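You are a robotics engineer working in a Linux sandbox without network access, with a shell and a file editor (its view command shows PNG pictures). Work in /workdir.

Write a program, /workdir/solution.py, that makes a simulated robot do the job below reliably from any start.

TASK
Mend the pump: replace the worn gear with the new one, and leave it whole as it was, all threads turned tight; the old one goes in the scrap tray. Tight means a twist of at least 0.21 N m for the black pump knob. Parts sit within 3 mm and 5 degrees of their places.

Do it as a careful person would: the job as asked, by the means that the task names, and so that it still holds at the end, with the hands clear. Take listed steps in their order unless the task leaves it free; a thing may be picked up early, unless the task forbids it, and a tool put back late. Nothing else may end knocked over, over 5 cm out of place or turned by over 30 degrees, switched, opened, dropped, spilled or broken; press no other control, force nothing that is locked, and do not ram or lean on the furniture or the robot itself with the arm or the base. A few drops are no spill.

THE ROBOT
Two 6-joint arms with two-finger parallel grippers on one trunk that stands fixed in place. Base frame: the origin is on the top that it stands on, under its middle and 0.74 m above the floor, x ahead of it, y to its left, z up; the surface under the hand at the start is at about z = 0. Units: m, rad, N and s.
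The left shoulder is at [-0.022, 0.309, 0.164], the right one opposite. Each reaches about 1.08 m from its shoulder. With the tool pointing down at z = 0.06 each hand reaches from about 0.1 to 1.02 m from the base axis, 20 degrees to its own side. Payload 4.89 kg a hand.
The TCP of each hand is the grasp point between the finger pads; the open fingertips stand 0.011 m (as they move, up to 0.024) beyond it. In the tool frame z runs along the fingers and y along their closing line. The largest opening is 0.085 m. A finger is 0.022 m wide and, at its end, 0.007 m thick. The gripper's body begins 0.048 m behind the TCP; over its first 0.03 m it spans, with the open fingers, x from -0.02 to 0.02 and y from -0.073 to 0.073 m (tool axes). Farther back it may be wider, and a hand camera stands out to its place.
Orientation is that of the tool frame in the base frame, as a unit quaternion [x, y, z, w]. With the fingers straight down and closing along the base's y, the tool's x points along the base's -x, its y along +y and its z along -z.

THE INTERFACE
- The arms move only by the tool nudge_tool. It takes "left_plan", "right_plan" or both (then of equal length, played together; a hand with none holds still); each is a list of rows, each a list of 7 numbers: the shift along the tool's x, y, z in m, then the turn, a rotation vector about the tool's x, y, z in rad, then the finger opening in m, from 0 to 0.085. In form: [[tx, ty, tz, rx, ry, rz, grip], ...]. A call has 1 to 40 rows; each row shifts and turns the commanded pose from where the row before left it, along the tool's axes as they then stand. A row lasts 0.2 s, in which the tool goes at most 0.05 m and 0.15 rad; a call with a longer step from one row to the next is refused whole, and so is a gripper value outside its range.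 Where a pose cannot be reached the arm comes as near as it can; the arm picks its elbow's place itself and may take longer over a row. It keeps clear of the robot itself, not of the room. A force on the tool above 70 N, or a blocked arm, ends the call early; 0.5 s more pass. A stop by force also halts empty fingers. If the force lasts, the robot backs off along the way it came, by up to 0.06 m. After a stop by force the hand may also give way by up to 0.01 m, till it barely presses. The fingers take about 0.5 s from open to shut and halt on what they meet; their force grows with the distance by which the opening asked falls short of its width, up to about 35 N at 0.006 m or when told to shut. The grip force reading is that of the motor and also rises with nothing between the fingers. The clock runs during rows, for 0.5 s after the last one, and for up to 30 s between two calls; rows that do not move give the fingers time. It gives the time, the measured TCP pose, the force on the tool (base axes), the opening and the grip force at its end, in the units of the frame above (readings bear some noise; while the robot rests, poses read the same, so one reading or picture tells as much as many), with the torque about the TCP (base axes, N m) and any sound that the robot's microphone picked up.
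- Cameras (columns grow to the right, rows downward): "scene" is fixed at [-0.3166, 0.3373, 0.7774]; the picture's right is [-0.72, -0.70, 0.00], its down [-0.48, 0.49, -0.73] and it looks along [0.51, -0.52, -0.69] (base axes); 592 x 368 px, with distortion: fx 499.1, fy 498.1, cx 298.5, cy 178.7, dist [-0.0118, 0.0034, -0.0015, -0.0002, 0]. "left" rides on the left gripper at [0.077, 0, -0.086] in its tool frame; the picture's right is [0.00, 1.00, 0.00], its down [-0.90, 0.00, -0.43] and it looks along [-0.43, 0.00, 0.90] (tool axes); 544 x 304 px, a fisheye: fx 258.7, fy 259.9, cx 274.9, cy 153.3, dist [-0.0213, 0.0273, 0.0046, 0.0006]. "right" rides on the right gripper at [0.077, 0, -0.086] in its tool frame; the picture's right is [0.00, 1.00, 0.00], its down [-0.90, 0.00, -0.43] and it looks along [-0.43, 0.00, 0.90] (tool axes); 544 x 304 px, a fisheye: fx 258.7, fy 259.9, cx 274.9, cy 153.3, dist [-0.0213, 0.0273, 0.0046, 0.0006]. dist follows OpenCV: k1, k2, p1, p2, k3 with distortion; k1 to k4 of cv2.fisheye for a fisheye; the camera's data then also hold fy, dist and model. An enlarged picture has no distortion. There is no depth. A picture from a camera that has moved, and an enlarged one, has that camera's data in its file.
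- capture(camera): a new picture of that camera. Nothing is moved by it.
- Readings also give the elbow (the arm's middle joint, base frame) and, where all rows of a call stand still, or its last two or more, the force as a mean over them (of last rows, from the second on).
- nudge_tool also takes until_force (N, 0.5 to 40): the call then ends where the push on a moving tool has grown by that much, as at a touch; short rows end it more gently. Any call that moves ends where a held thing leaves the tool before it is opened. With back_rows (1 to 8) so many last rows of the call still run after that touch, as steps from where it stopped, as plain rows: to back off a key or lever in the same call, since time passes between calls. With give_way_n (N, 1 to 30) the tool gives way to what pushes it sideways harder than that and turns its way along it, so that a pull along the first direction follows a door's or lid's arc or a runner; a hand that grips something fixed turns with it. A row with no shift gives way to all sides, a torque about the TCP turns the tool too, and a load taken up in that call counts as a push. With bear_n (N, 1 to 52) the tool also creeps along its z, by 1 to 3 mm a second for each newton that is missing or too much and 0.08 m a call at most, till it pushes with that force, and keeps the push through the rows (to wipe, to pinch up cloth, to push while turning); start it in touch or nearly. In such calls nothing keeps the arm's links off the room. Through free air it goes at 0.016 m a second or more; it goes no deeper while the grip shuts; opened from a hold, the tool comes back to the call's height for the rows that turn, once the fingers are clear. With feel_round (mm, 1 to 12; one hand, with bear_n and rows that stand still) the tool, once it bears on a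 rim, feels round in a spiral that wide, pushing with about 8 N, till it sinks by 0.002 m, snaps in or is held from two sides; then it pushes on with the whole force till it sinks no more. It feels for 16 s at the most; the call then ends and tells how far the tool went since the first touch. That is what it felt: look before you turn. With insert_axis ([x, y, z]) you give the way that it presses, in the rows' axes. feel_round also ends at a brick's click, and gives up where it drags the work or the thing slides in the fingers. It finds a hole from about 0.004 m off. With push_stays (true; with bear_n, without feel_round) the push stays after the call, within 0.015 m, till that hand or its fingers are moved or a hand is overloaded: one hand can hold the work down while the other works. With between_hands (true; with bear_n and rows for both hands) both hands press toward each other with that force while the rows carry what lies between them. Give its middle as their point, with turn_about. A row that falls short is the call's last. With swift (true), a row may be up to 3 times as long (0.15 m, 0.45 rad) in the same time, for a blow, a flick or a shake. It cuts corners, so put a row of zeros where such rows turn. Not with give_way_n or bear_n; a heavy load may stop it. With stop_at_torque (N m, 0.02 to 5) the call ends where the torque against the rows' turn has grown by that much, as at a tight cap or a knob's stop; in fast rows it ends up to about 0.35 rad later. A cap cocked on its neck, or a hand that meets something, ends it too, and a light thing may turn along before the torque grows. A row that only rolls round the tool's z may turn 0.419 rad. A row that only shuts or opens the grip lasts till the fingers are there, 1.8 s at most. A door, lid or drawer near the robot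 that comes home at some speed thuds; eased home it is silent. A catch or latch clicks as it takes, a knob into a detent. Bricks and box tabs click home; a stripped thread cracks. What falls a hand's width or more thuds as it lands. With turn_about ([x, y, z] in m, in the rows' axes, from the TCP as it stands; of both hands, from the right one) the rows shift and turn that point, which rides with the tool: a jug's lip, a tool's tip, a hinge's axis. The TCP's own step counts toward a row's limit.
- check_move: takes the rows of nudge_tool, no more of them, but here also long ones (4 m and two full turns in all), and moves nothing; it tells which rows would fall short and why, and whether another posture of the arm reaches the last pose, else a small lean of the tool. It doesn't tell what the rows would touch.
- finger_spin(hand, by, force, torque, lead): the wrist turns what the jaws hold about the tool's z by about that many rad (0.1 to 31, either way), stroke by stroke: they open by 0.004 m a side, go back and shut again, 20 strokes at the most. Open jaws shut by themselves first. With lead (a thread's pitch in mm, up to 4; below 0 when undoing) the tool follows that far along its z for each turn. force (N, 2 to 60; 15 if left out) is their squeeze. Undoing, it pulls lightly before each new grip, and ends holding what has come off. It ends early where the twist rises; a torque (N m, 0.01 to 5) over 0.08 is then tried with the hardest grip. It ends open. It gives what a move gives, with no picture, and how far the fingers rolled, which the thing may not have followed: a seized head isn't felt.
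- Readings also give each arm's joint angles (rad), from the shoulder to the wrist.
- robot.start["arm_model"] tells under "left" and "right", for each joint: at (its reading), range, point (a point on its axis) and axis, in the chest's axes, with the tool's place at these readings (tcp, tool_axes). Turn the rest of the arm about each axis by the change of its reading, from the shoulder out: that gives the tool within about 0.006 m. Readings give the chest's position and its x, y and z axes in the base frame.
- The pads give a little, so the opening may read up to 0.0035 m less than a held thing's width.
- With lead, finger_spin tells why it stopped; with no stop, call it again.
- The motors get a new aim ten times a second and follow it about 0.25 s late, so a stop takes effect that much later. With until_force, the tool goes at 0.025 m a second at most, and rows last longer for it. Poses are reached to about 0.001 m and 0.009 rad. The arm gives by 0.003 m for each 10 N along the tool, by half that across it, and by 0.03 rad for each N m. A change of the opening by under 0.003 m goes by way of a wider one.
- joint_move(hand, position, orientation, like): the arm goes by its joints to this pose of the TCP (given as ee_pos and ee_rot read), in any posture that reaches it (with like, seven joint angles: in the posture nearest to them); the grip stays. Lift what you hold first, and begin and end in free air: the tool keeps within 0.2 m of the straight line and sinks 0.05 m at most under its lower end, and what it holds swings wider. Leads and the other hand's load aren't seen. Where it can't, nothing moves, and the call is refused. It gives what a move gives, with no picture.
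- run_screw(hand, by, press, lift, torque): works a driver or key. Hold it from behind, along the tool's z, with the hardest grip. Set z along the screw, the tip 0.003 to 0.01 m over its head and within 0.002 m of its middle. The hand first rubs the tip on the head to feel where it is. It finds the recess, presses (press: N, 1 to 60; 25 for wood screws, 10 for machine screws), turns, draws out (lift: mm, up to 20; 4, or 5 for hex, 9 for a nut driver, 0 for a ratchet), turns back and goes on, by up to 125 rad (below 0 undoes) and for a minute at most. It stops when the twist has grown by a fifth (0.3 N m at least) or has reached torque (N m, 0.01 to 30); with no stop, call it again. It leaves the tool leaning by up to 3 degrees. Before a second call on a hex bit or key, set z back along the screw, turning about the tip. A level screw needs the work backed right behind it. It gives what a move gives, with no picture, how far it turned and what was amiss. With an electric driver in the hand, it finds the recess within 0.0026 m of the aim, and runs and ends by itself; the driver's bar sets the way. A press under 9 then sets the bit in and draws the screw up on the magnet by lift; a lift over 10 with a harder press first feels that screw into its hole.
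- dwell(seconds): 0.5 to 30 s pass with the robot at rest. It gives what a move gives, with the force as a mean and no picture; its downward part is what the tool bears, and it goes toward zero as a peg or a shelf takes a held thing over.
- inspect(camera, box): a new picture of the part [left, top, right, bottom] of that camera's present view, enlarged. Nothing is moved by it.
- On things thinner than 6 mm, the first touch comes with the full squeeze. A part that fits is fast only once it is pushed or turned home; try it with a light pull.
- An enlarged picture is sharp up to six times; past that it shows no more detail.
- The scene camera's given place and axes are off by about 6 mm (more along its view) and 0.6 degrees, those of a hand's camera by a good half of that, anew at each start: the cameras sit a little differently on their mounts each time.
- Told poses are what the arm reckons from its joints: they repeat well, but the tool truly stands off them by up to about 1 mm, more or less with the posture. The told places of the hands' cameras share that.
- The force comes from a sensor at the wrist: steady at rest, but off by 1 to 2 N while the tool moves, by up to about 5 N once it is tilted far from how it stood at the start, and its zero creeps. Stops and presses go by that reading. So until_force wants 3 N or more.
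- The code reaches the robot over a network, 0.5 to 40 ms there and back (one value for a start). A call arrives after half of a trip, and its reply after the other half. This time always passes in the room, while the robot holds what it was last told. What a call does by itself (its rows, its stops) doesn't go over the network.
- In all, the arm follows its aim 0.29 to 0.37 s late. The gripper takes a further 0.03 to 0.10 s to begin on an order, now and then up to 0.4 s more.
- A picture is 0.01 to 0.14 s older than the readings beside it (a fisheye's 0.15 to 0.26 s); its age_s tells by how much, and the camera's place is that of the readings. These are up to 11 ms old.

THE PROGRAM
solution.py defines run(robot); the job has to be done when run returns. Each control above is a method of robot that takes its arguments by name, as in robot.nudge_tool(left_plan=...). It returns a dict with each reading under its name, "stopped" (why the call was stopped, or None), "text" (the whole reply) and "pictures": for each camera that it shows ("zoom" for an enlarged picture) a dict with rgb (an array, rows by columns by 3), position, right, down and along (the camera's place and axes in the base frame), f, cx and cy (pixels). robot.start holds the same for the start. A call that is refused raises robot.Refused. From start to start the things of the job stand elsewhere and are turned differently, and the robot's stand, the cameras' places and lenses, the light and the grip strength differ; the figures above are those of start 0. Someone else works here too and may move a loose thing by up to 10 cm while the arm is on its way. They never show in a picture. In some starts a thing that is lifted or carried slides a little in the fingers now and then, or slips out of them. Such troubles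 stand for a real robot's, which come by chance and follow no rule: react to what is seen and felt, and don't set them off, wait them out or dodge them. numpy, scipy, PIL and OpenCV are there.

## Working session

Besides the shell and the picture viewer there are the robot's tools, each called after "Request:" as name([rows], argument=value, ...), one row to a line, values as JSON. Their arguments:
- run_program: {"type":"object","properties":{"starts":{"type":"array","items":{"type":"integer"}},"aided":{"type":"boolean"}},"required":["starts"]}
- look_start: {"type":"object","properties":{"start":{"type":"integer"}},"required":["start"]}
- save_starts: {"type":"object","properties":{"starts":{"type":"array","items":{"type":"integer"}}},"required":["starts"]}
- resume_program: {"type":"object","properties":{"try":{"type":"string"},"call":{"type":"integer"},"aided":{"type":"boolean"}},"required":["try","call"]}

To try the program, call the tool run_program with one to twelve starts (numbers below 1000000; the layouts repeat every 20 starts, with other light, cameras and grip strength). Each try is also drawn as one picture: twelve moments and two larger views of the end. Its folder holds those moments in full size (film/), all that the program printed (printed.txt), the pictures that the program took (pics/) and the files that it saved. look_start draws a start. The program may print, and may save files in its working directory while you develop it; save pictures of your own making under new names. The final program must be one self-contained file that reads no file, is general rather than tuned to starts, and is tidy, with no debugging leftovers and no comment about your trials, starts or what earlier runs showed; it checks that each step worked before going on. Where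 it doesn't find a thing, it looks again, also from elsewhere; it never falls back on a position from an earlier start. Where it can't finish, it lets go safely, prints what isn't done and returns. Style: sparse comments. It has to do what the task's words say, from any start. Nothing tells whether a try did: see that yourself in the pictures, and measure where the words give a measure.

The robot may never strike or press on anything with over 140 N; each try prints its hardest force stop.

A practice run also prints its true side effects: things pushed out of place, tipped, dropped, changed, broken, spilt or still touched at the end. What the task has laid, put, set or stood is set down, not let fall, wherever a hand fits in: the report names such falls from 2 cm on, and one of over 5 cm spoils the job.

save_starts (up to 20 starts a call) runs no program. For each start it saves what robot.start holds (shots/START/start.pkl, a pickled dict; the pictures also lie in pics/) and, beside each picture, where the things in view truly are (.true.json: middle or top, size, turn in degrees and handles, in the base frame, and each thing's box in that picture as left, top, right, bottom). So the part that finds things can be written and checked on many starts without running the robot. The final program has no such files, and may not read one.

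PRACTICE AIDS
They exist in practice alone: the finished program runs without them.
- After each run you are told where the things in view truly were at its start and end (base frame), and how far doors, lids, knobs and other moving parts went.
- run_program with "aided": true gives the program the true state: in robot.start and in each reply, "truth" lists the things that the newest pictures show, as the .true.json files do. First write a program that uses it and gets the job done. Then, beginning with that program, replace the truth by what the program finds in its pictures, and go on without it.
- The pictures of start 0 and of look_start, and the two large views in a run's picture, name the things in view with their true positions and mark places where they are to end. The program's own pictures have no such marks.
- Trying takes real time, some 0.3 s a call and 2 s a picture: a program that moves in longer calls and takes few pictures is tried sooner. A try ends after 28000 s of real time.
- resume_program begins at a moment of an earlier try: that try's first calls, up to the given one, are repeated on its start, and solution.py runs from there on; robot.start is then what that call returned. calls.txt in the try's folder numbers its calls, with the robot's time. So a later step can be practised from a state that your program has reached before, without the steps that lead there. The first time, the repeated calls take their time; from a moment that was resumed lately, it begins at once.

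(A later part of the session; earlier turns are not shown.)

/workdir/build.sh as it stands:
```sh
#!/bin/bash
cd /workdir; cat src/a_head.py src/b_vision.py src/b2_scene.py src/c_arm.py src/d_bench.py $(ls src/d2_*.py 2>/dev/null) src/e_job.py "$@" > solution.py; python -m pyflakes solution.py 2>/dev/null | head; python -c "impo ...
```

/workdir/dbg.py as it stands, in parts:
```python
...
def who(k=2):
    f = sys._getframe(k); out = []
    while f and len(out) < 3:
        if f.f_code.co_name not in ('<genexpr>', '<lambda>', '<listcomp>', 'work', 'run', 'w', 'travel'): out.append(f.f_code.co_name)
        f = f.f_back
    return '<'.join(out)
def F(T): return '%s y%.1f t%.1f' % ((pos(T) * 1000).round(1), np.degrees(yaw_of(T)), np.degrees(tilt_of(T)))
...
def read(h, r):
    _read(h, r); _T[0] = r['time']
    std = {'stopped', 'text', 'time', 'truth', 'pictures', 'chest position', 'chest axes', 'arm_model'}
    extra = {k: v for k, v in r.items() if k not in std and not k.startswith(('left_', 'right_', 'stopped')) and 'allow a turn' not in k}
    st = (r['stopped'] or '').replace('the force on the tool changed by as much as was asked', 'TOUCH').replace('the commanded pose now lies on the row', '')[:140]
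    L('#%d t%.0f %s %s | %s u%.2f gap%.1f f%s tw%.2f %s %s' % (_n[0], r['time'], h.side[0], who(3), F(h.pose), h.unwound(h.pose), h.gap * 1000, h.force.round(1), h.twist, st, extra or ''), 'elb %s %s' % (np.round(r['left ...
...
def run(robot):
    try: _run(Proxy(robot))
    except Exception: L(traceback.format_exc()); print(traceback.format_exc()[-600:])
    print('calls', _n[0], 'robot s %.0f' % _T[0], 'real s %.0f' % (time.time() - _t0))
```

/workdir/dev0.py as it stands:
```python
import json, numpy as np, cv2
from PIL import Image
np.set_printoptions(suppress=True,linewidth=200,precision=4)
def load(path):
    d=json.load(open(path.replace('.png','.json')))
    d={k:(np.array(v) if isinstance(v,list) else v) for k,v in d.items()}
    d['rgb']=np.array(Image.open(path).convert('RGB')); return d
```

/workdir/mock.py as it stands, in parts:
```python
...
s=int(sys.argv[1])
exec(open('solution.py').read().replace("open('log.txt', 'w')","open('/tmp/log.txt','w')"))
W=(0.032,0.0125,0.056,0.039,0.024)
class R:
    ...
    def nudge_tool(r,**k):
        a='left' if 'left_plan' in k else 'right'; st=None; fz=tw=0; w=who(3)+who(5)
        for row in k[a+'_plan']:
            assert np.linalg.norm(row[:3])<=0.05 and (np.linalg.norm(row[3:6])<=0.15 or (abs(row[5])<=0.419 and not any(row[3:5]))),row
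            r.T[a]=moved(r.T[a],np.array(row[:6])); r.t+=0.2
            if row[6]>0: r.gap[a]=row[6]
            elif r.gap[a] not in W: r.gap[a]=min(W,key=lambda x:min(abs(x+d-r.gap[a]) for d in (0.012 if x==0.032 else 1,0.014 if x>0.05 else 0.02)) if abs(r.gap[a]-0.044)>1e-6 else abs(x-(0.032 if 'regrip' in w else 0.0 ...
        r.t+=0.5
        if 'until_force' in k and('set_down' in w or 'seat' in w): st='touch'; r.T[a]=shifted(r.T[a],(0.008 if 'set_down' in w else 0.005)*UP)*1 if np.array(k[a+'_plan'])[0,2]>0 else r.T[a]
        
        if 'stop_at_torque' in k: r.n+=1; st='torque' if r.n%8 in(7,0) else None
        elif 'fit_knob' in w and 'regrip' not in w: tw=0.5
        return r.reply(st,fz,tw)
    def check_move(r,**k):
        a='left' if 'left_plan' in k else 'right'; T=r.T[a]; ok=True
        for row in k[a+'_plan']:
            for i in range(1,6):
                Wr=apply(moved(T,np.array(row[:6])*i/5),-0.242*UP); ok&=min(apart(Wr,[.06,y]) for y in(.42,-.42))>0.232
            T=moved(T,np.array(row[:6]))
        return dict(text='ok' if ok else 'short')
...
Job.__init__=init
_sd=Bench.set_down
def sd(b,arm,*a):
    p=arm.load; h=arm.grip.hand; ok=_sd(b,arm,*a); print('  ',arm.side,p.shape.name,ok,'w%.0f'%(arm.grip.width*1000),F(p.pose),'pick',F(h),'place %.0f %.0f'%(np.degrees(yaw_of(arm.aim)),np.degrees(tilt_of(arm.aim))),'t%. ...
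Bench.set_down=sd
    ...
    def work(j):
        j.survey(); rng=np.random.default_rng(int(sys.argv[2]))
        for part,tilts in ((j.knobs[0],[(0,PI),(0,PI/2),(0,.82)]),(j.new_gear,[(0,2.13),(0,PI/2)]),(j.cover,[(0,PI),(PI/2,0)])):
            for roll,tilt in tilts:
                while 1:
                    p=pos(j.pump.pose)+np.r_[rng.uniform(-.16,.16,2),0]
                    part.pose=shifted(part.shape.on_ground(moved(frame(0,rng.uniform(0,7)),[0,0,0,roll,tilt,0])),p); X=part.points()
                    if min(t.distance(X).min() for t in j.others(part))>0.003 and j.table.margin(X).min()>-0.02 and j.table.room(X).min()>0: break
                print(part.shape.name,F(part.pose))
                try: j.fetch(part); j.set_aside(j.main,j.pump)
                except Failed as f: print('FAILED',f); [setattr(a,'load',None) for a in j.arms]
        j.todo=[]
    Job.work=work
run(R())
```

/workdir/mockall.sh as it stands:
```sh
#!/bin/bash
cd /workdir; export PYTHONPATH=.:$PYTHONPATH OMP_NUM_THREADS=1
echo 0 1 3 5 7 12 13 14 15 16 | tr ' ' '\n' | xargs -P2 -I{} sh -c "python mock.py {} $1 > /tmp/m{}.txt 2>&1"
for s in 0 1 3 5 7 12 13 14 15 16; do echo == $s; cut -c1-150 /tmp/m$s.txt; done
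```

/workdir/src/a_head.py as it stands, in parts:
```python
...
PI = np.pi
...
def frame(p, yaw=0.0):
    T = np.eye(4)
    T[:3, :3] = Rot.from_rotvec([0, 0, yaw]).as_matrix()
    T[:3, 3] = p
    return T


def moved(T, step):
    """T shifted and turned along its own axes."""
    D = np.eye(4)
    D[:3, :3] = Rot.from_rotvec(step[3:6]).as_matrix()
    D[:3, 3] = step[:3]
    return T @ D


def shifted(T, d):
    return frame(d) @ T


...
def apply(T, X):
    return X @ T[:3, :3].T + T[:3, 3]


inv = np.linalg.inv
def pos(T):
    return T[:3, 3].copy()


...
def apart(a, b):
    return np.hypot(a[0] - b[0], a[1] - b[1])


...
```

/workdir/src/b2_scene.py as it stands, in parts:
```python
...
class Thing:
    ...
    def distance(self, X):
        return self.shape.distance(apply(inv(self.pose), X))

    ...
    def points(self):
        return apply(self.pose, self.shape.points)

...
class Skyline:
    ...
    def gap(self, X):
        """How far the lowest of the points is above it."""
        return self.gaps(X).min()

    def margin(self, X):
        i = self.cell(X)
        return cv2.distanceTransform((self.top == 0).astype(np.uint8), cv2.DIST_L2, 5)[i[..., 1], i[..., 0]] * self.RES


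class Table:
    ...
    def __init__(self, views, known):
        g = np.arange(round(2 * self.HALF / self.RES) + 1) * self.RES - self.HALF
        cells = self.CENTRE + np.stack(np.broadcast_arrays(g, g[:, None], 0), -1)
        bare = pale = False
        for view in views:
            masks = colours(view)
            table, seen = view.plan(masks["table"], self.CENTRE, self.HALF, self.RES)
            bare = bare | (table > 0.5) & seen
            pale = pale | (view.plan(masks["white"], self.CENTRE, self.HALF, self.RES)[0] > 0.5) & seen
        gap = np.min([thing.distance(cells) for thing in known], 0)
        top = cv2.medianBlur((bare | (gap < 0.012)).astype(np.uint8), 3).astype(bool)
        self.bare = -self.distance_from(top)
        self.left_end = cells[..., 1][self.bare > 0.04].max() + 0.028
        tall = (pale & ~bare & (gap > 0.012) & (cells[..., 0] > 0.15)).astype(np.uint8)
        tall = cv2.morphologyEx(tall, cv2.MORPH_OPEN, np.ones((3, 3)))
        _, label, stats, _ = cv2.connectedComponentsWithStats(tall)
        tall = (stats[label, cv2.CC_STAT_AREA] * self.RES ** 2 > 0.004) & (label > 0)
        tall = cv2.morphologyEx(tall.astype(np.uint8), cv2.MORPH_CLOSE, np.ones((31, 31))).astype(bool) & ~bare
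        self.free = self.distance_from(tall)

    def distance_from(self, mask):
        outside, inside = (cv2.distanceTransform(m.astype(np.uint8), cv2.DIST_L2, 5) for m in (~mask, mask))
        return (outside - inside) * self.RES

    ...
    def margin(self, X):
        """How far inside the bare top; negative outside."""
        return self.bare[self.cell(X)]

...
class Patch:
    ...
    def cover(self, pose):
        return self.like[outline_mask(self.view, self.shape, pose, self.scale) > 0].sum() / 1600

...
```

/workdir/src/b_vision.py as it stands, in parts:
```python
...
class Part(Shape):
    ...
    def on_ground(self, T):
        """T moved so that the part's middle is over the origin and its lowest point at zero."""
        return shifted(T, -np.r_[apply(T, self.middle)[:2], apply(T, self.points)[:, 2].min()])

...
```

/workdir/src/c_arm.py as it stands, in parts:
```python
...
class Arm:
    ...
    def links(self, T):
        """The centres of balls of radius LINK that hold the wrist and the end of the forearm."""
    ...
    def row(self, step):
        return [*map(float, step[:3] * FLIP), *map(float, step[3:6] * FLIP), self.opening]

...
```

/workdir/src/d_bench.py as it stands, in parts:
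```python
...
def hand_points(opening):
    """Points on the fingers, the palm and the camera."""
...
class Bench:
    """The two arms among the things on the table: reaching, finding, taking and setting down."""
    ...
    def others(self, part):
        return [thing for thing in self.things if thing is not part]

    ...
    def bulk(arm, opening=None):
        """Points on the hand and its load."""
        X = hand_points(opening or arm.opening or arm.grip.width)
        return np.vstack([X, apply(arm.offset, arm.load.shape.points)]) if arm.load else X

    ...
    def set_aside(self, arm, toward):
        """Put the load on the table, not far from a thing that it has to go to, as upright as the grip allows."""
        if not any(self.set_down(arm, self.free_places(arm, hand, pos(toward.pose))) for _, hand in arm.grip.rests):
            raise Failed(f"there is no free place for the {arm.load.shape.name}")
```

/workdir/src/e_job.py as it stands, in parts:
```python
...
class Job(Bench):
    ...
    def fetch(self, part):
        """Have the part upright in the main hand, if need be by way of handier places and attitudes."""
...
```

```bash
cd /workdir && python - <<'E'
def sub(path, a, b):
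    s=open(path).read(); assert s.count(a)==1,(path,a,s.count(a)); open(path,'w').write(s.replace(a,b))
sub('src/b2_scene.py',"self.free = self.distance_from(tall)","self.free = self.distance_from(tall) - 0.002")
sub('mock.py',"ok&=min(apart(Wr,[.06,y]) for y in(.42,-.42))>0.232","ok&=min(apart(Wr,[.06,y]) for y in(.42,-.42))>0.232; H=moved(T,np.array(row[:6])*i/5)@np.diag([-1.,1,-1,1]); ok&=apart(apply(H,hand_points(0.05)).T,(0,0)).min()>0.04 and apart([x for x in JOB.arms if x.side==a][0].links(H).T,(0,0)).min()>0.085")
sub('mock.py',"""            r.T[a]=moved(r.T[a],np.array(row[:6])); r.t+=0.2
""","""            r.T[a]=moved(r.T[a],np.array(row[:6])); r.t+=0.2
            X=apply(inv(LEAF)@r.T[a]@np.diag([-1.,1,-1,1]),Bench.bulk([x for x in JOB.arms if x.side==a][0],r.gap[a])); X=X[(abs(X[:,0])<.21)&(X[:,2]<.265)&(X[:,1]<.1)]
            if len(X) and (X[:,1]+.0965-.51*X[:,2]).max()>0: print('      LEAFLET',round((X[:,1]+.0965-.51*X[:,2]).max()*1000),who(3))
""")
sub('mock.py',"W=(0.032","""import json
_t=json.load(open(f'shots/{s}/pics/000_scene.true.json')); _t=[x for x in (_t if isinstance(_t,list) else _t['things']) if x['name']=='leaflet'][0]
LEAF=frame(np.array(_t['centre'])*[1,1,0],np.radians(_t['yaw']))
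W=(0.032""")
sub('mock.py',"""            elif r.gap[a] not in W: r.gap[a]=min(W,key=lambda x:min(abs(x+d-r.gap[a]) for d in (0.012 if x==0.032 else 1,0.014 if x>0.05 else 0.02)) if abs(r.gap[a]-0.044)>1e-6 else abs(x-(0.032 if 'regrip' in w else 0.024)))""",
"""            elif r.gap[a] not in W: r.gap[a]=0.032 if 'regrip' in w else GRIP[0].width""")
sub('mock.py',"_sd=Bench.set_down","""GRIP=[None]; _gr=Bench.grasp
def gr(b,arm,part,grip): GRIP[0]=grip; return _gr(b,arm,part,grip)
Bench.grasp=gr
_sd=Bench.set_down""")
sub('mock.py',"ok=_sd(b,arm,*a); print(","ok=_sd(b,arm,*a); len(sys.argv)<3 and print(")
s=open('mock.py').read()
a=s.index("        for part,tilts in"); b=s.index("        j.todo=[]")
s=s[:a]+"""        j.cover.pose=j.cover.home
        for part,tilts in ((j.knobs[0],[(0,PI),(0,PI/2),(0,.82),(0,0)]),(j.new_gear,[(0,2.13),(0,PI/2),(0,.55),(0,0)]),(j.cover,[(0,PI),(PI/2,0),(0,0)])):
            for roll,tilt in tilts:
                near=rng.random()<0.4
                for _ in range(100000):
                    p=pos(j.pump.pose)+np.r_[rng.uniform(-.22,.22,2),0]
                    part.pose=shifted(part.shape.on_ground(moved(frame(0,rng.uniform(0,7)),[0,0,0,roll,tilt,0])),p); X=part.points()
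                    Y=apply(inv(LEAF),X); lg=-(Y[:,1]+.0965-.51*Y[:,2]).max()
                    if lg>0 and (lg<0.005 or not near) and min(t.distance(X).min() for t in j.others(part))>0.002 and j.table.margin(X).min()>-0.02 and apart(X.T,(0,0)).min()>0.06 and min(apart(X.T,a.base).min() for a in j.arms)>0.1: break
                t0,n0,c0,name=_T[0],_n[0],time.time(),'%s %s lg%.0f'%(part.shape.name,F(part.pose),lg*1000)
                try: j.fetch(part); r='ok t%.0f n%d cpu%.0f'%(_T[0]-t0,_n[0]-n0,time.time()-c0); j.set_aside(j.main,j.pump)
                except Failed as f: r='FAILED %s'%f; [setattr(a,'load',None) for a in j.arms]; j.main.opening=j.helper.opening=0.085
                print(name,r,flush=True)
"""+s[b:]
open('mock.py','w').write(s)
E
./build.sh dbg.py; time ./mockall.sh 2>&1 | grep -v "^   right.*True\|^   left.*True" | cut -c1-140
```

```text
1779 solution.py
== 0
   right worn gear False w12 [ 232.  -141.4   30. ] y72.0 t0.0 pick [ 232.  -141.4   72. ] y-60.0 t0.0 place -60 0 t205 n186 cpu8
   right worn gear False w12 [ 232.  -141.4   30. ] y72.0 t0.0 pick [ 232.  -141.4   72. ] y-60.0 t0.0 place -60 0 t205 n304 cpu13
Stopped: the tray is out of reach
Not done: put the worn gear in the tray; fit the new gear; fit the cover; fit and tighten the first knob; fit and tighten the second knob; c
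calls 401 robot s 228 real s 22
== 1
      LEAFLET 6 play<go<reach
      LEAFLET 14 play<go<reach
      LEAFLET 22 play<go<reach
      LEAFLET 31 play<go<reach
      LEAFLET 39 play<go<reach
      LEAFLET 45 play<go<reach
      LEAFLET 50 play<go<reach
      LEAFLET 53 play<go<reach
      LEAFLET 55 play<go<reach
      LEAFLET 57 play<go<reach
      LEAFLET 61 play<go<reach
      LEAFLET 63 play<go<reach
      LEAFLET 63 play<go<reach
      LEAFLET 63 play<go<reach
      LEAFLET 41 play<go<make_way
      LEAFLET 19 play<go<make_way
      LEAFLET 6 play<go<reach
      LEAFLET 15 play<go<reach
      LEAFLET 23 play<go<reach
      LEAFLET 31 play<go<reach
      LEAFLET 39 play<go<reach
      LEAFLET 46 play<go<reach
      LEAFLET 50 play<go<reach
      LEAFLET 54 play<go<reach
      LEAFLET 55 play<go<reach
      LEAFLET 58 play<go<reach
      LEAFLET 62 play<go<reach
      LEAFLET 64 play<go<reach
      LEAFLET 64 play<go<reach
      LEAFLET 64 play<go<reach
      LEAFLET 42 play<go<make_way
      LEAFLET 20 play<go<make_way
Stopped: the pump, the tray or the new gear was not found
Not done: find the pump, the new gear and the tray; take off the first knob; take off the second knob; take off the cover; find the worn gea
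calls 62 robot s 63 real s 29
== 3
      LEAFLET 9 play<go<reach
      LEAFLET 11 play<go<reach
      LEAFLET 11 play<go<reach
      LEAFLET 11 play<go<reach
      LEAFLET 11 play<go<reach
      LEAFLET 11 play<go<reach
      LEAFLET 14 play<go<reach
      LEAFLET 45 play<go<reach
      LEAFLET 75 play<go<reach
      LEAFLET 77 play<go<reach
      LEAFLET 77 play<go<reach
      LEAFLET 77 play<go<reach
      LEAFLET 77 play<go<reach
      LEAFLET 78 play<go<reach
      LEAFLET 78 play<go<reach
      LEAFLET 79 play<go<reach
      LEAFLET 80 play<go<reach
      LEAFLET 81 play<go<reach
      LEAFLET 81 play<go<reach
      LEAFLET 81 play<go<reach
      LEAFLET 81 play<go<reach
      LEAFLET 81 play<go<reach
      LEAFLET 80 play<go<reach
      LEAFLET 77 play<go<reach
      LEAFLET 73 play<go<reach
      LEAFLET 73 play<go<reach
      LEAFLET 73 play<go<reach
      LEAFLET 73 play<go<reach
      LEAFLET 73 play<go<reach
      LEAFLET 73 play<go<reach
      LEAFLET 71 play<go<reach
      LEAFLET 71 play<go<reach
      LEAFLET 72 play<go<reach
      LEAFLET 72 play<go<reach
      LEAFLET 65 play<go<reach
      LEAFLET 66 play<go<reach
      LEAFLET 73 play<go<reach
      LEAFLET 78 play<go<reach
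      LEAFLET 82 play<go<reach
      LEAFLET 84 play<go<reach
      LEAFLET 71 play<go<reach
      LEAFLET 71 play<go<reach
      LEAFLET 71 play<go<reach
      LEAFLET 71 play<go<reach
      LEAFLET 71 play<go<reach
      LEAFLET 82 play<go<reach
      LEAFLET 79 play<go<reach
      LEAFLET 73 play<go<reach
      LEAFLET 66 play<go<reach
      LEAFLET 56 play<go<reach
      LEAFLET 45 play<go<reach
      LEAFLET 51 play<go<reach
      LEAFLET 49 play<go<reach
      LEAFLET 46 play<go<reach
      LEAFLET 45 play<go<reach
      LEAFLET 47 play<go<reach
      LEAFLET 45 play<go<reach
      LEAFLET 41 play<go<reach
      LEAFLET 37 play<go<reach
      LEAFLET 31 play<go<reach
      LEAFLET 27 play<go<reach
      LEAFLET 23 play<go<reach
      LEAFLET 19 play<go<reach
      LEAFLET 14 play<go<reach
      LEAFLET 9 play<go<reach
      LEAFLET 9 play<go<reach
      LEAFLET 12 play<go<reach
      LEAFLET 15 play<go<reach
      LEAFLET 17 play<go<reach
      LEAFLET 18 play<go<reach
      LEAFLET 19 play<go<reach
      LEAFLET 24 play<go<reach
      LEAFLET 26 play<go<reach
      LEAFLET 27 play<go<reach
      LEAFLET 26 play<go<reach
      LEAFLET 24 play<go<reach
      LEAFLET 23 play<go<reach
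      LEAFLET 23 play<go<reach
      LEAFLET 22 play<go<reach
      LEAFLET 19 play<go<reach
      LEAFLET 15 play<go<reach
      LEAFLET 33 play<go<reach
      LEAFLET 38 play<go<reach
      LEAFLET 38 play<go<reach
      LEAFLET 38 play<go<reach
      LEAFLET 38 play<go<reach
      LEAFLET 40 play<feel<come_to_knob
      LEAFLET 42 play<feel<come_to_knob
      LEAFLET 45 play<feel<come_to_knob
      LEAFLET 47 play<feel<come_to_knob
      LEAFLET 49 play<feel<come_to_knob
      LEAFLET 52 play<feel<come_to_knob
      LEAFLET 54 play<feel<come_to_knob
      LEAFLET 56 play<feel<come_to_knob
      LEAFLET 58 play<feel<come_to_knob
      LEAFLET 61 play<feel<come_to_knob
      LEAFLET 61 play<regrip_knob<unscrew
      LEAFLET 61 play<regrip_knob<unscrew
      LEAFLET 61 play<go<regrip_knob
      LEAFLET 61 play<go<regrip_knob
      LEAFLET 61 play<set_grip<regrip_knob
      LEAFLET 39 play<unscrew<remove_knob
      LEAFLET 40 play<unscrew<remove_knob
      LEAFLET 41 play<unscrew<remove_knob
      LEAFLET 35 play<unscrew<remove_knob
      LEAFLET 22 play<unscrew<remove_knob
      LEAFLET 15 play<unscrew<remove_knob
      LEAFLET 18 play<unscrew<remove_knob
      LEAFLET 25 play<unscrew<remove_knob
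      LEAFLET 38 play<unscrew<remove_knob
      LEAFLET 40 play<unscrew<remove_knob
      LEAFLET 40 play<unscrew<remove_knob
      LEAFLET 49 play<unscrew<remove_knob
      LEAFLET 64 play<unscrew<remove_knob
      LEAFLET 63 play<unscrew<remove_knob
      LEAFLET 65 play<unscrew<remove_knob
      LEAFLET 65 play<regrip_knob<unscrew
      LEAFLET 63 play<regrip_knob<unscrew
      LEAFLET 64 play<regrip_knob<unscrew
      LEAFLET 49 play<regrip_knob<unscrew
      LEAFLET 40 play<regrip_knob<unscrew
      LEAFLET 39 play<regrip_knob<unscrew
      LEAFLET 38 play<regrip_knob<unscrew
      LEAFLET 27 play<regrip_knob<unscrew
      LEAFLET 18 play<regrip_knob<unscrew
      LEAFLET 14 play<regrip_knob<unscrew
      LEAFLET 24 play<regrip_knob<unscrew
      LEAFLET 34 play<regrip_knob<unscrew
      LEAFLET 40 play<regrip_knob<unscrew
      LEAFLET 39 play<regrip_knob<unscrew
      LEAFLET 38 play<regrip_knob<unscrew
      LEAFLET 60 play<regrip_knob<unscrew
      LEAFLET 60 play<go<regrip_knob
      LEAFLET 60 play<go<regrip_knob
      LEAFLET 60 play<set_grip<regrip_knob
      LEAFLET 38 play<unscrew<remove_knob
      LEAFLET 39 play<unscrew<remove_knob
      LEAFLET 40 play<unscrew<remove_knob
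      LEAFLET 34 play<unscrew<remove_knob
      LEAFLET 22 play<unscrew<remove_knob
      LEAFLET 14 play<unscrew<remove_knob
      LEAFLET 17 play<unscrew<remove_knob
      LEAFLET 25 play<unscrew<remove_knob
      LEAFLET 38 play<unscrew<remove_knob
      LEAFLET 39 play<unscrew<remove_knob
      LEAFLET 40 play<unscrew<remove_knob
      LEAFLET 49 play<unscrew<remove_knob
      LEAFLET 64 play<unscrew<remove_knob
      LEAFLET 62 play<unscrew<remove_knob
      LEAFLET 65 play<unscrew<remove_knob
      LEAFLET 65 play<regrip_knob<unscrew
      LEAFLET 62 play<regrip_knob<unscrew
      LEAFLET 64 play<regrip_knob<unscrew
      LEAFLET 49 play<regrip_knob<unscrew
      LEAFLET 40 play<regrip_knob<unscrew
      LEAFLET 39 play<regrip_knob<unscrew
      LEAFLET 37 play<regrip_knob<unscrew
      LEAFLET 26 play<regrip_knob<unscrew
      LEAFLET 18 play<regrip_knob<unscrew
      LEAFLET 14 play<regrip_knob<unscrew
      LEAFLET 23 play<regrip_knob<unscrew
      LEAFLET 34 play<regrip_knob<unscrew
      LEAFLET 40 play<regrip_knob<unscrew
      LEAFLET 39 play<regrip_knob<unscrew
      LEAFLET 38 play<regrip_knob<unscrew
      LEAFLET 60 play<regrip_knob<unscrew
      LEAFLET 60 play<go<regrip_knob
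      LEAFLET 60 play<go<regrip_knob
      LEAFLET 60 play<set_grip<regrip_knob
      LEAFLET 38 play<unscrew<remove_knob
      LEAFLET 39 play<unscrew<remove_knob
      LEAFLET 40 play<unscrew<remove_knob
      LEAFLET 34 play<unscrew<remove_knob
      LEAFLET 21 play<unscrew<remove_knob
      LEAFLET 14 play<unscrew<remove_knob
      LEAFLET 17 play<unscrew<remove_knob
      LEAFLET 25 play<unscrew<remove_knob
      LEAFLET 37 play<unscrew<remove_knob
      LEAFLET 39 play<unscrew<remove_knob
      LEAFLET 39 play<unscrew<remove_knob
      LEAFLET 48 play<unscrew<remove_knob
      LEAFLET 63 play<unscrew<remove_knob
      LEAFLET 62 play<unscrew<remove_knob
      LEAFLET 64 play<unscrew<remove_knob
      LEAFLET 64 play<regrip_knob<unscrew
      LEAFLET 62 play<regrip_knob<unscrew
      LEAFLET 63 play<regrip_knob<unscrew
      LEAFLET 48 play<regrip_knob<unscrew
      LEAFLET 39 play<regrip_knob<unscrew
      LEAFLET 38 play<regrip_knob<unscrew
      LEAFLET 37 play<regrip_knob<unscrew
      LEAFLET 26 play<regrip_knob<unscrew
      LEAFLET 17 play<regrip_knob<unscrew
      LEAFLET 13 play<regrip_knob<unscrew
      LEAFLET 23 play<regrip_knob<unscrew
      LEAFLET 33 play<regrip_knob<unscrew
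      LEAFLET 39 play<regrip_knob<unscrew
      LEAFLET 38 play<regrip_knob<unscrew
      LEAFLET 37 play<regrip_knob<unscrew
      LEAFLET 59 play<regrip_knob<unscrew
      LEAFLET 59 play<go<regrip_knob
      LEAFLET 59 play<go<regrip_knob
      LEAFLET 59 play<set_grip<regrip_knob
      LEAFLET 37 play<unscrew<remove_knob
      LEAFLET 38 play<unscrew<remove_knob
      LEAFLET 39 play<unscrew<remove_knob
      LEAFLET 33 play<unscrew<remove_knob
      LEAFLET 21 play<unscrew<remove_knob
      LEAFLET 13 play<unscrew<remove_knob
      LEAFLET 16 play<unscrew<remove_knob
      LEAFLET 24 play<unscrew<remove_knob
      LEAFLET 37 play<unscrew<remove_knob
      LEAFLET 38 play<unscrew<remove_knob
      LEAFLET 39 play<unscrew<remove_knob
      LEAFLET 48 play<unscrew<remove_knob
      LEAFLET 63 play<unscrew<remove_knob
      LEAFLET 61 play<unscrew<remove_knob
      LEAFLET 64 play<unscrew<remove_knob
      LEAFLET 64 play<regrip_knob<unscrew
      LEAFLET 61 play<regrip_knob<unscrew
      LEAFLET 63 play<regrip_knob<unscrew
      LEAFLET 48 play<regrip_knob<unscrew
      LEAFLET 39 play<regrip_knob<unscrew
      LEAFLET 38 play<regrip_knob<unscrew
      LEAFLET 36 play<regrip_knob<unscrew
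      LEAFLET 25 play<regrip_knob<unscrew
      LEAFLET 17 play<regrip_knob<unscrew
      LEAFLET 13 play<regrip_knob<unscrew
      LEAFLET 23 play<regrip_knob<unscrew
      LEAFLET 33 play<regrip_knob<unscrew
      LEAFLET 39 play<regrip_knob<unscrew
      LEAFLET 38 play<regrip_knob<unscrew
      LEAFLET 37 play<regrip_knob<unscrew
      LEAFLET 59 play<regrip_knob<unscrew
      LEAFLET 59 play<go<regrip_knob
      LEAFLET 59 play<go<regrip_knob
      LEAFLET 59 play<set_grip<regrip_knob
      LEAFLET 37 play<unscrew<remove_knob
      LEAFLET 38 play<unscrew<remove_knob
      LEAFLET 39 play<unscrew<remove_knob
      LEAFLET 33 play<unscrew<remove_knob
      LEAFLET 20 play<unscrew<remove_knob
      LEAFLET 13 play<unscrew<remove_knob
      LEAFLET 16 play<unscrew<remove_knob
      LEAFLET 24 play<unscrew<remove_knob
      LEAFLET 36 play<unscrew<remove_knob
      LEAFLET 38 play<unscrew<remove_knob
      LEAFLET 38 play<unscrew<remove_knob
      LEAFLET 47 play<unscrew<remove_knob
      LEAFLET 62 play<unscrew<remove_knob
      LEAFLET 61 play<unscrew<remove_knob
      LEAFLET 63 play<unscrew<remove_knob
      LEAFLET 63 play<regrip_knob<unscrew
      LEAFLET 61 play<regrip_knob<unscrew
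      LEAFLET 62 play<regrip_knob<unscrew
      LEAFLET 47 play<regrip_knob<unscrew
      LEAFLET 38 play<regrip_knob<unscrew
      LEAFLET 38 play<regrip_knob<unscrew
      LEAFLET 36 play<regrip_knob<unscrew
      LEAFLET 25 play<regrip_knob<unscrew
      LEAFLET 16 play<regrip_knob<unscrew
      LEAFLET 12 play<regrip_knob<unscrew
      LEAFLET 22 play<regrip_knob<unscrew
      LEAFLET 32 play<regrip_knob<unscrew
      LEAFLET 38 play<regrip_knob<unscrew
      LEAFLET 37 play<regrip_knob<unscrew
      LEAFLET 36 play<regrip_knob<unscrew
      LEAFLET 58 play<regrip_knob<unscrew
      LEAFLET 58 play<go<regrip_knob
      LEAFLET 58 play<go<regrip_knob
      LEAFLET 58 play<set_grip<regrip_knob
      LEAFLET 36 play<unscrew<remove_knob
      LEAFLET 37 play<unscrew<remove_knob
      LEAFLET 38 play<unscrew<remove_knob
      LEAFLET 32 play<unscrew<remove_knob
      LEAFLET 20 play<unscrew<remove_knob
      LEAFLET 12 play<unscrew<remove_knob
      LEAFLET 15 play<unscrew<remove_knob
      LEAFLET 23 play<unscrew<remove_knob
      LEAFLET 36 play<unscrew<remove_knob
      LEAFLET 37 play<unscrew<remove_knob
      LEAFLET 38 play<unscrew<remove_knob
      LEAFLET 47 play<unscrew<remove_knob
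      LEAFLET 62 play<unscrew<remove_knob
      LEAFLET 60 play<unscrew<remove_knob
      LEAFLET 63 play<unscrew<remove_knob
      LEAFLET 61 play<on_thread<unscrew
      LEAFLET 61 play<on_thread<unscrew
      LEAFLET 61 play<on_thread<unscrew
      LEAFLET 61 play<on_thread<unscrew
      LEAFLET 59 play<feel<lift
      LEAFLET 56 play<feel<lift
      LEAFLET 54 play<feel<lift
      LEAFLET 52 play<feel<lift
      LEAFLET 52 play<go<reach
      LEAFLET 53 play<go<reach
      LEAFLET 53 play<go<reach
      LEAFLET 57 play<go<reach
      LEAFLET 58 play<go<reach
      LEAFLET 62 play<go<reach
      LEAFLET 63 play<go<reach
      LEAFLET 67 play<go<reach
      LEAFLET 43 play<go<reach
      LEAFLET 22 play<go<reach
      LEAFLET 23 play<go<reach
      LEAFLET 23 play<go<reach
      LEAFLET 31 play<go<reach
      LEAFLET 35 play<go<reach
      LEAFLET 26 play<go<reach
      LEAFLET 27 play<go<reach
      LEAFLET 27 play<go<reach
      LEAFLET 27 play<go<reach
      LEAFLET 29 play<feel<set_down
      LEAFLET 32 play<feel<set_down
      LEAFLET 34 play<feel<set_down
      LEAFLET 36 play<feel<set_down
      LEAFLET 38 play<feel<set_down
      LEAFLET 34 play<set_grip<release
      LEAFLET 21 play<go<release
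      LEAFLET 9 play<go<release
      LEAFLET 9 play<go<release
      LEAFLET 9 play<go<release
      LEAFLET 6 play<go<reach
      LEAFLET 13 play<go<reach
      LEAFLET 9 play<go<reach
      LEAFLET 3 play<go<reach
      LEAFLET 68 play<go<reach
      LEAFLET 60 play<go<reach
      LEAFLET 50 play<go<reach
      LEAFLET 64 play<go<reach
      LEAFLET 56 play<go<reach
      LEAFLET 78 play<go<reach
      LEAFLET 71 play<go<reach
      LEAFLET 61 play<go<reach
      LEAFLET 51 play<go<reach
      LEAFLET 39 play<go<reach
      LEAFLET 28 play<go<reach
      LEAFLET 22 play<go<reach
      LEAFLET 13 play<go<reach
      LEAFLET 59 play<go<reach
      LEAFLET 61 play<go<reach
      LEAFLET 64 play<go<reach
      LEAFLET 70 play<go<reach
      LEAFLET 63 play<go<reach
      LEAFLET 61 play<go<reach
      LEAFLET 53 play<go<reach
      LEAFLET 49 play<go<reach
      LEAFLET 54 play<go<reach
      LEAFLET 53 play<go<reach
      LEAFLET 51 play<go<reach
      LEAFLET 49 play<go<reach
      LEAFLET 48 play<go<reach
      LEAFLET 47 play<go<reach
      LEAFLET 46 play<go<reach
      LEAFLET 44 play<go<reach
      LEAFLET 43 play<go<reach
      LEAFLET 59 play<go<reach
      LEAFLET 60 play<go<reach
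      LEAFLET 80 play<go<reach
      LEAFLET 98 play<go<reach
      LEAFLET 100 play<go<reach
      LEAFLET 100 play<go<reach
      LEAFLET 100 play<go<reach
      LEAFLET 101 play<go<reach
      LEAFLET 102 play<go<reach
      LEAFLET 102 play<go<reach
      LEAFLET 101 play<go<reach
      LEAFLET 101 play<go<reach
      LEAFLET 100 play<go<reach
      LEAFLET 100 play<go<reach
      LEAFLET 100 play<go<reach
      LEAFLET 100 play<go<reach
      LEAFLET 103 play<feel<come_to_knob
      LEAFLET 105 play<feel<come_to_knob
      LEAFLET 108 play<feel<come_to_knob
      LEAFLET 110 play<feel<come_to_knob
      LEAFLET 113 play<feel<come_to_knob
      LEAFLET 115 play<feel<come_to_knob
      LEAFLET 118 play<feel<come_to_knob
      LEAFLET 121 play<feel<come_to_knob
      LEAFLET 123 play<feel<come_to_knob
      LEAFLET 123 play<regrip_knob<unscrew
      LEAFLET 123 play<regrip_knob<unscrew
      LEAFLET 123 play<go<regrip_knob
      LEAFLET 123 play<go<regrip_knob
      LEAFLET 123 play<set_grip<regrip_knob
      LEAFLET 125 play<unscrew<remove_knob
      LEAFLET 125 play<unscrew<remove_knob
      LEAFLET 125 play<unscrew<remove_knob
      LEAFLET 123 play<unscrew<remove_knob
      LEAFLET 118 play<unscrew<remove_knob
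      LEAFLET 110 play<unscrew<remove_knob
      LEAFLET 113 play<unscrew<remove_knob
      LEAFLET 121 play<unscrew<remove_knob
      LEAFLET 124 play<unscrew<remove_knob
      LEAFLET 124 play<unscrew<remove_knob
      LEAFLET 125 play<unscrew<remove_knob
      LEAFLET 123 play<unscrew<remove_knob
      LEAFLET 118 play<unscrew<remove_knob
      LEAFLET 110 play<unscrew<remove_knob
      LEAFLET 113 play<unscrew<remove_knob
      LEAFLET 113 play<regrip_knob<unscrew
      LEAFLET 103 play<regrip_knob<unscrew
      LEAFLET 118 play<regrip_knob<unscrew
      LEAFLET 126 play<regrip_knob<unscrew
      LEAFLET 127 play<regrip_knob<unscrew
      LEAFLET 127 play<regrip_knob<unscrew
      LEAFLET 127 play<regrip_knob<unscrew
      LEAFLET 122 play<regrip_knob<unscrew
      LEAFLET 114 play<regrip_knob<unscrew
      LEAFLET 103 play<regrip_knob<unscrew
      LEAFLET 118 play<regrip_knob<unscrew
      LEAFLET 126 play<regrip_knob<unscrew
      LEAFLET 127 play<regrip_knob<unscrew
      LEAFLET 127 play<regrip_knob<unscrew
      LEAFLET 127 play<regrip_knob<unscrew
      LEAFLET 123 play<regrip_knob<unscrew
      LEAFLET 123 play<go<regrip_knob
      LEAFLET 123 play<go<regrip_knob
      LEAFLET 123 play<set_grip<regrip_knob
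      LEAFLET 124 play<unscrew<remove_knob
      LEAFLET 124 play<unscrew<remove_knob
      LEAFLET 125 play<unscrew<remove_knob
      LEAFLET 122 play<unscrew<remove_knob
      LEAFLET 118 play<unscrew<remove_knob
      LEAFLET 110 play<unscrew<remove_knob
      LEAFLET 113 play<unscrew<remove_knob
      LEAFLET 120 play<unscrew<remove_knob
      LEAFLET 124 play<unscrew<remove_knob
      LEAFLET 124 play<unscrew<remove_knob
      LEAFLET 125 play<unscrew<remove_knob
      LEAFLET 122 play<unscrew<remove_knob
      LEAFLET 118 play<unscrew<remove_knob
      LEAFLET 110 play<unscrew<remove_knob
      LEAFLET 112 play<unscrew<remove_knob
      LEAFLET 112 play<regrip_knob<unscrew
      LEAFLET 103 play<regrip_knob<unscrew
      LEAFLET 118 play<regrip_knob<unscrew
      LEAFLET 126 play<regrip_knob<unscrew
      LEAFLET 127 play<regrip_knob<unscrew
      LEAFLET 126 play<regrip_knob<unscrew
      LEAFLET 127 play<regrip_knob<unscrew
      LEAFLET 122 play<regrip_knob<unscrew
      LEAFLET 113 play<regrip_knob<unscrew
      LEAFLET 103 play<regrip_knob<unscrew
      LEAFLET 118 play<regrip_knob<unscrew
      LEAFLET 126 play<regrip_knob<unscrew
      LEAFLET 127 play<regrip_knob<unscrew
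      LEAFLET 126 play<regrip_knob<unscrew
      LEAFLET 127 play<regrip_knob<unscrew
      LEAFLET 122 play<regrip_knob<unscrew
      LEAFLET 122 play<go<regrip_knob
      LEAFLET 122 play<go<regrip_knob
      LEAFLET 122 play<set_grip<regrip_knob
      LEAFLET 124 play<unscrew<remove_knob
      LEAFLET 124 play<unscrew<remove_knob
      LEAFLET 125 play<unscrew<remove_knob
      LEAFLET 122 play<unscrew<remove_knob
      LEAFLET 117 play<unscrew<remove_knob
      LEAFLET 109 play<unscrew<remove_knob
      LEAFLET 112 play<unscrew<remove_knob
      LEAFLET 120 play<unscrew<remove_knob
      LEAFLET 123 play<unscrew<remove_knob
      LEAFLET 123 play<unscrew<remove_knob
      LEAFLET 124 play<unscrew<remove_knob
      LEAFLET 122 play<unscrew<remove_knob
      LEAFLET 117 play<unscrew<remove_knob
      LEAFLET 109 play<unscrew<remove_knob
      LEAFLET 112 play<unscrew<remove_knob
      LEAFLET 112 play<regrip_knob<unscrew
      LEAFLET 102 play<regrip_knob<unscrew
      LEAFLET 117 play<regrip_knob<unscrew
      LEAFLET 125 play<regrip_knob<unscrew
      LEAFLET 126 play<regrip_knob<unscrew
      LEAFLET 126 play<regrip_knob<unscrew
      LEAFLET 126 play<regrip_knob<unscrew
      LEAFLET 121 play<regrip_knob<unscrew
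      LEAFLET 113 play<regrip_knob<unscrew
      LEAFLET 103 play<regrip_knob<unscrew
      LEAFLET 117 play<regrip_knob<unscrew
      LEAFLET 125 play<regrip_knob<unscrew
      LEAFLET 126 play<regrip_knob<unscrew
      LEAFLET 126 play<regrip_knob<unscrew
      LEAFLET 126 play<regrip_knob<unscrew
      LEAFLET 122 play<regrip_knob<unscrew
      LEAFLET 122 play<go<regrip_knob
      LEAFLET 122 play<go<regrip_knob
      LEAFLET 122 play<set_grip<regrip_knob
      LEAFLET 123 play<unscrew<remove_knob
      LEAFLET 123 play<unscrew<remove_knob
      LEAFLET 124 play<unscrew<remove_knob
      LEAFLET 121 play<unscrew<remove_knob
      LEAFLET 117 play<unscrew<remove_knob
      LEAFLET 109 play<unscrew<remove_knob
      LEAFLET 112 play<unscrew<remove_knob
      LEAFLET 119 play<unscrew<remove_knob
      LEAFLET 123 play<unscrew<remove_knob
      LEAFLET 123 play<unscrew<remove_knob
      LEAFLET 124 play<unscrew<remove_knob
      LEAFLET 121 play<unscrew<remove_knob
      LEAFLET 117 play<unscrew<remove_knob
      LEAFLET 109 play<unscrew<remove_knob
      LEAFLET 111 play<unscrew<remove_knob
      LEAFLET 111 play<regrip_knob<unscrew
      LEAFLET 102 play<regrip_knob<unscrew
      LEAFLET 117 play<regrip_knob<unscrew
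      LEAFLET 125 play<regrip_knob<unscrew
      LEAFLET 126 play<regrip_knob<unscrew
      LEAFLET 125 play<regrip_knob<unscrew
      LEAFLET 126 play<regrip_knob<unscrew
      LEAFLET 121 play<regrip_knob<unscrew
      LEAFLET 112 play<regrip_knob<unscrew
      LEAFLET 102 play<regrip_knob<unscrew
      LEAFLET 117 play<regrip_knob<unscrew
      LEAFLET 125 play<regrip_knob<unscrew
      LEAFLET 126 play<regrip_knob<unscrew
      LEAFLET 125 play<regrip_knob<unscrew
      LEAFLET 126 play<regrip_knob<unscrew
      LEAFLET 121 play<regrip_knob<unscrew
      LEAFLET 121 play<go<regrip_knob
      LEAFLET 121 play<go<regrip_knob
      LEAFLET 121 play<set_grip<regrip_knob
      LEAFLET 123 play<unscrew<remove_knob
      LEAFLET 123 play<unscrew<remove_knob
      LEAFLET 124 play<unscrew<remove_knob
      LEAFLET 121 play<unscrew<remove_knob
      LEAFLET 116 play<unscrew<remove_knob
      LEAFLET 108 play<unscrew<remove_knob
      LEAFLET 111 play<unscrew<remove_knob
      LEAFLET 119 play<unscrew<remove_knob
      LEAFLET 122 play<unscrew<remove_knob
      LEAFLET 122 play<unscrew<remove_knob
      LEAFLET 123 play<unscrew<remove_knob
      LEAFLET 121 play<unscrew<remove_knob
      LEAFLET 116 play<unscrew<remove_knob
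      LEAFLET 108 play<unscrew<remove_knob
      LEAFLET 111 play<unscrew<remove_knob
      LEAFLET 111 play<regrip_knob<unscrew
      LEAFLET 101 play<regrip_knob<unscrew
      LEAFLET 116 play<regrip_knob<unscrew
      LEAFLET 124 play<regrip_knob<unscrew
      LEAFLET 125 play<regrip_knob<unscrew
      LEAFLET 125 play<regrip_knob<unscrew
      LEAFLET 125 play<regrip_knob<unscrew
      LEAFLET 121 play<regrip_knob<unscrew
      LEAFLET 112 play<regrip_knob<unscrew
      LEAFLET 102 play<regrip_knob<unscrew
      LEAFLET 116 play<regrip_knob<unscrew
      LEAFLET 124 play<regrip_knob<unscrew
      LEAFLET 126 play<regrip_knob<unscrew
      LEAFLET 125 play<regrip_knob<unscrew
      LEAFLET 125 play<regrip_knob<unscrew
      LEAFLET 121 play<regrip_knob<unscrew
      LEAFLET 121 play<go<regrip_knob
      LEAFLET 121 play<go<regrip_knob
      LEAFLET 121 play<set_grip<regrip_knob
      LEAFLET 122 play<unscrew<remove_knob
      LEAFLET 122 play<unscrew<remove_knob
      LEAFLET 123 play<unscrew<remove_knob
      LEAFLET 120 play<unscrew<remove_knob
      LEAFLET 116 play<unscrew<remove_knob
      LEAFLET 108 play<unscrew<remove_knob
      LEAFLET 111 play<unscrew<remove_knob
      LEAFLET 118 play<unscrew<remove_knob
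      LEAFLET 122 play<unscrew<remove_knob
      LEAFLET 122 play<unscrew<remove_knob
      LEAFLET 123 play<unscrew<remove_knob
      LEAFLET 120 play<unscrew<remove_knob
      LEAFLET 116 play<unscrew<remove_knob
      LEAFLET 108 play<unscrew<remove_knob
      LEAFLET 111 play<unscrew<remove_knob
      LEAFLET 109 play<on_thread<unscrew
      LEAFLET 109 play<on_thread<unscrew
      LEAFLET 109 play<on_thread<unscrew
      LEAFLET 109 play<on_thread<unscrew
      LEAFLET 106 play<feel<lift
      LEAFLET 104 play<feel<lift
      LEAFLET 102 play<feel<lift
      LEAFLET 100 play<feel<lift
      LEAFLET 100 play<go<reach
      LEAFLET 93 play<go<reach
      LEAFLET 87 play<go<reach
      LEAFLET 87 play<go<reach
      LEAFLET 77 play<go<reach
      LEAFLET 74 play<go<reach
      LEAFLET 58 play<go<reach
      LEAFLET 60 play<go<reach
      LEAFLET 55 play<go<reach
      LEAFLET 49 play<go<reach
      LEAFLET 39 play<go<reach
      LEAFLET 28 play<go<reach
      LEAFLET 43 play<go<reach
      LEAFLET 34 play<go<reach
      LEAFLET 57 play<go<reach
      LEAFLET 48 play<go<reach
      LEAFLET 37 play<go<reach
      LEAFLET 26 play<go<reach
      LEAFLET 13 play<go<reach
      LEAFLET 59 play<go<reach
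      LEAFLET 63 play<go<reach
      LEAFLET 67 play<go<reach
      LEAFLET 64 play<go<reach
      LEAFLET 64 play<go<reach
      LEAFLET 64 play<go<reach
      LEAFLET 62 play<go<reach
      LEAFLET 61 play<go<reach
      LEAFLET 58 play<go<reach
      LEAFLET 56 play<go<reach
      LEAFLET 53 play<go<reach
      LEAFLET 53 play<go<reach
      LEAFLET 53 play<go<reach
      LEAFLET 53 play<go<reach
      LEAFLET 64 play<go<grasp
      LEAFLET 64 play<go<grasp
      LEAFLET 67 play<feel<grasp
      LEAFLET 69 play<feel<grasp
      LEAFLET 71 play<feel<grasp
      LEAFLET 73 play<feel<grasp
      LEAFLET 76 play<feel<grasp
      LEAFLET 78 play<feel<grasp
      LEAFLET 80 play<feel<grasp
      LEAFLET 82 play<feel<grasp
      LEAFLET 85 play<feel<grasp
      LEAFLET 85 play<go<grasp
      LEAFLET 85 play<go<grasp
      LEAFLET 85 play<go<grasp
      LEAFLET 85 play<set_grip<grasp
      LEAFLET 132 play<feel<lift
      LEAFLET 130 play<feel<lift
      LEAFLET 128 play<feel<lift
      LEAFLET 125 play<feel<lift
      LEAFLET 123 play<feel<lift
      LEAFLET 120 play<feel<lift
      LEAFLET 118 play<feel<lift
      LEAFLET 116 play<feel<lift
      LEAFLET 113 play<feel<lift
      LEAFLET 111 play<feel<lift
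      LEAFLET 109 play<feel<lift
   right cover False w56 [419. 116.  46.] y38.0 t0.0 pick [419. 116.  71.] y38.0 t0.0 place 38 0 t191 n121 cpu15
   right cover False w56 [419. 116.  46.] y38.0 t0.0 pick [419. 116.  71.] y38.0 t0.0 place 38 0 t191 n127 cpu24
   right cover False w56 [419. 116.  46.] y38.0 t0.0 pick [419. 116.  71.] y38.0 t0.0 place 38 0 t191 n131 cpu34
Stopped: there is no free place for the cover
   right cover False w56 [419. 116.  46.] y38.0 t0.0 pick [419. 116.  71.] y38.0 t0.0 place 38 0 t191 n142 cpu42
   right cover False w56 [419. 116.  46.] y38.0 t0.0 pick [419. 116.  71.] y38.0 t0.0 place 38 0 t191 n148 cpu51
   right cover False w56 [419. 116.  46.] y38.0 t0.0 pick [419. 116.  71.] y38.0 t0.0 place 38 0 t191 n152 cpu61
Stopped: there is no free place for the cover
Not done: take off the cover; find the worn gear; put the worn gear in the tray; fit the new gear; fit the cover; fit and tighten the first 
calls 152 robot s 191 real s 61
== 5
Stopped: the pump, the tray or the new gear was not found
Not done: find the pump, the new gear and the tray; take off the first knob; take off the second knob; take off the cover; find the worn gea
calls 70 robot s 39 real s 29
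== 7
Stopped: the new gear could not be picked up
Not done: fit the new gear; fit the cover; fit and tighten the first knob; fit and tighten the second knob; check the result
calls 180 robot s 227 real s 24
== 12
   right worn gear False w12 [ 276.  -137.4   30. ] y72.0 t0.0 pick [ 276.  -137.4   72. ] y90.0 t0.0 place 90 0 t217 n147 cpu7
The pump is mended.
calls 348 robot s 506 real s 15
== 13
The pump is mended.
calls 265 robot s 446 real s 7
== 14
Traceback (most recent call last):
  File "/workdir/mock.py", line 6, in <module>
    _t=json.load(open(f'shots/{s}/pics/000_scene.true.json')); _t=[x for x in (_t if isinstance(_t,list) else _t['things']) if x['name']=='l
                                                                  ~~~~~~~~~~~~~~~~~~~~~~~~~~~~~~~~~~~~~~~~~~~~~~~~~~~~~~~~~~~~~~~~~~~~~~~~~~
IndexError: list index out of range
== 15
Stopped: the pump, the tray or the new gear was not found
Not done: find the pump, the new gear and the tray; take off the first knob; take off the second knob; take off the cover; find the worn gea
calls 50 robot s 40 real s 30
== 16
Stopped: the pump, the tray or the new gear was not found
Not done: find the pump, the new gear and the tray; take off the first knob; take off the second knob; take off the cover; find the worn gea
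calls 79 robot s 40 real s 34
real	2m13.982s
user	4m1.386s
sys	0m13.763s
```

```bash
cd /workdir && python - <<'E'
def sub(path, a, b):
    s=open(path).read(); assert s.count(a)==1,(path,a,s.count(a)); open(path,'w').write(s.replace(a,b))
sub('mock.py',"""(X[:,1]+.0965-.51*X[:,2]).max()>0: print('      LEAFLET',round((X[:,1]+.0965-.51*X[:,2]).max()*1000),who(3))""","""(X[:,1]+.0965-.51*X[:,2]).max()>PEN[0]: PEN[0]=(X[:,1]+.0965-.51*X[:,2]).max()""")
sub('mock.py',"W=(0.032","PEN=[-0.05]\nW=(0.032")
sub('mock.py',"print(name,r,flush=True)","print(name,r,'pen%.0f'%(PEN[0]*1000),flush=True); PEN[0]=-0.05")
sub('mock.py',"run(R())","run(R()); print('leaflet %.0f'%(PEN[0]*1000))")
sub('mock.py',"if x['name']=='leaflet'][0]","if x['name']=='leaflet']; _t=_t[0] if _t else dict(centre=[2,0,0],yaw=-90)")
sub('mock.py',"open('/tmp/log.txt','w')","open('/tmp/log%d.txt'%s,'w')")
sub('mockall.sh','cut -c1-150 /tmp/m$s.txt','cut -c1-150 /tmp/m$s.txt | grep -v " True w" | head -14')
E
for s in 3 5; do PYTHONPATH=.:$PYTHONPATH timeout 40 python mock.py $s >/dev/null 2>&1; grep "pump_s\| no " /tmp/log$s.txt | cut -c1-200 | head -5; done
```

```text
    pump_sightings survey<<module> ['[231. -72.   0.] y91.1 t0.0', '[ 410. -112.    0.] y119.7 t0.0', '[419. 116.   0.] y38.0 t0.0']
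    no can<route<serves_pump short
    no can<route<serves_pump short
    no can<route<serves_pump short
    no can<route<serves_pump short
    pump_sightings survey<<module> ['[178. -20.   0.] y90.0 t0.0', '[198. -16.   0.] y113.5 t0.0', '[224.  78.   0.] y87.7 t0.0']
    no can<route<serves_pump short
    no can<route<serves_pump short
    no can<route<serves_pump short
    no can<route<serves_pump short
```

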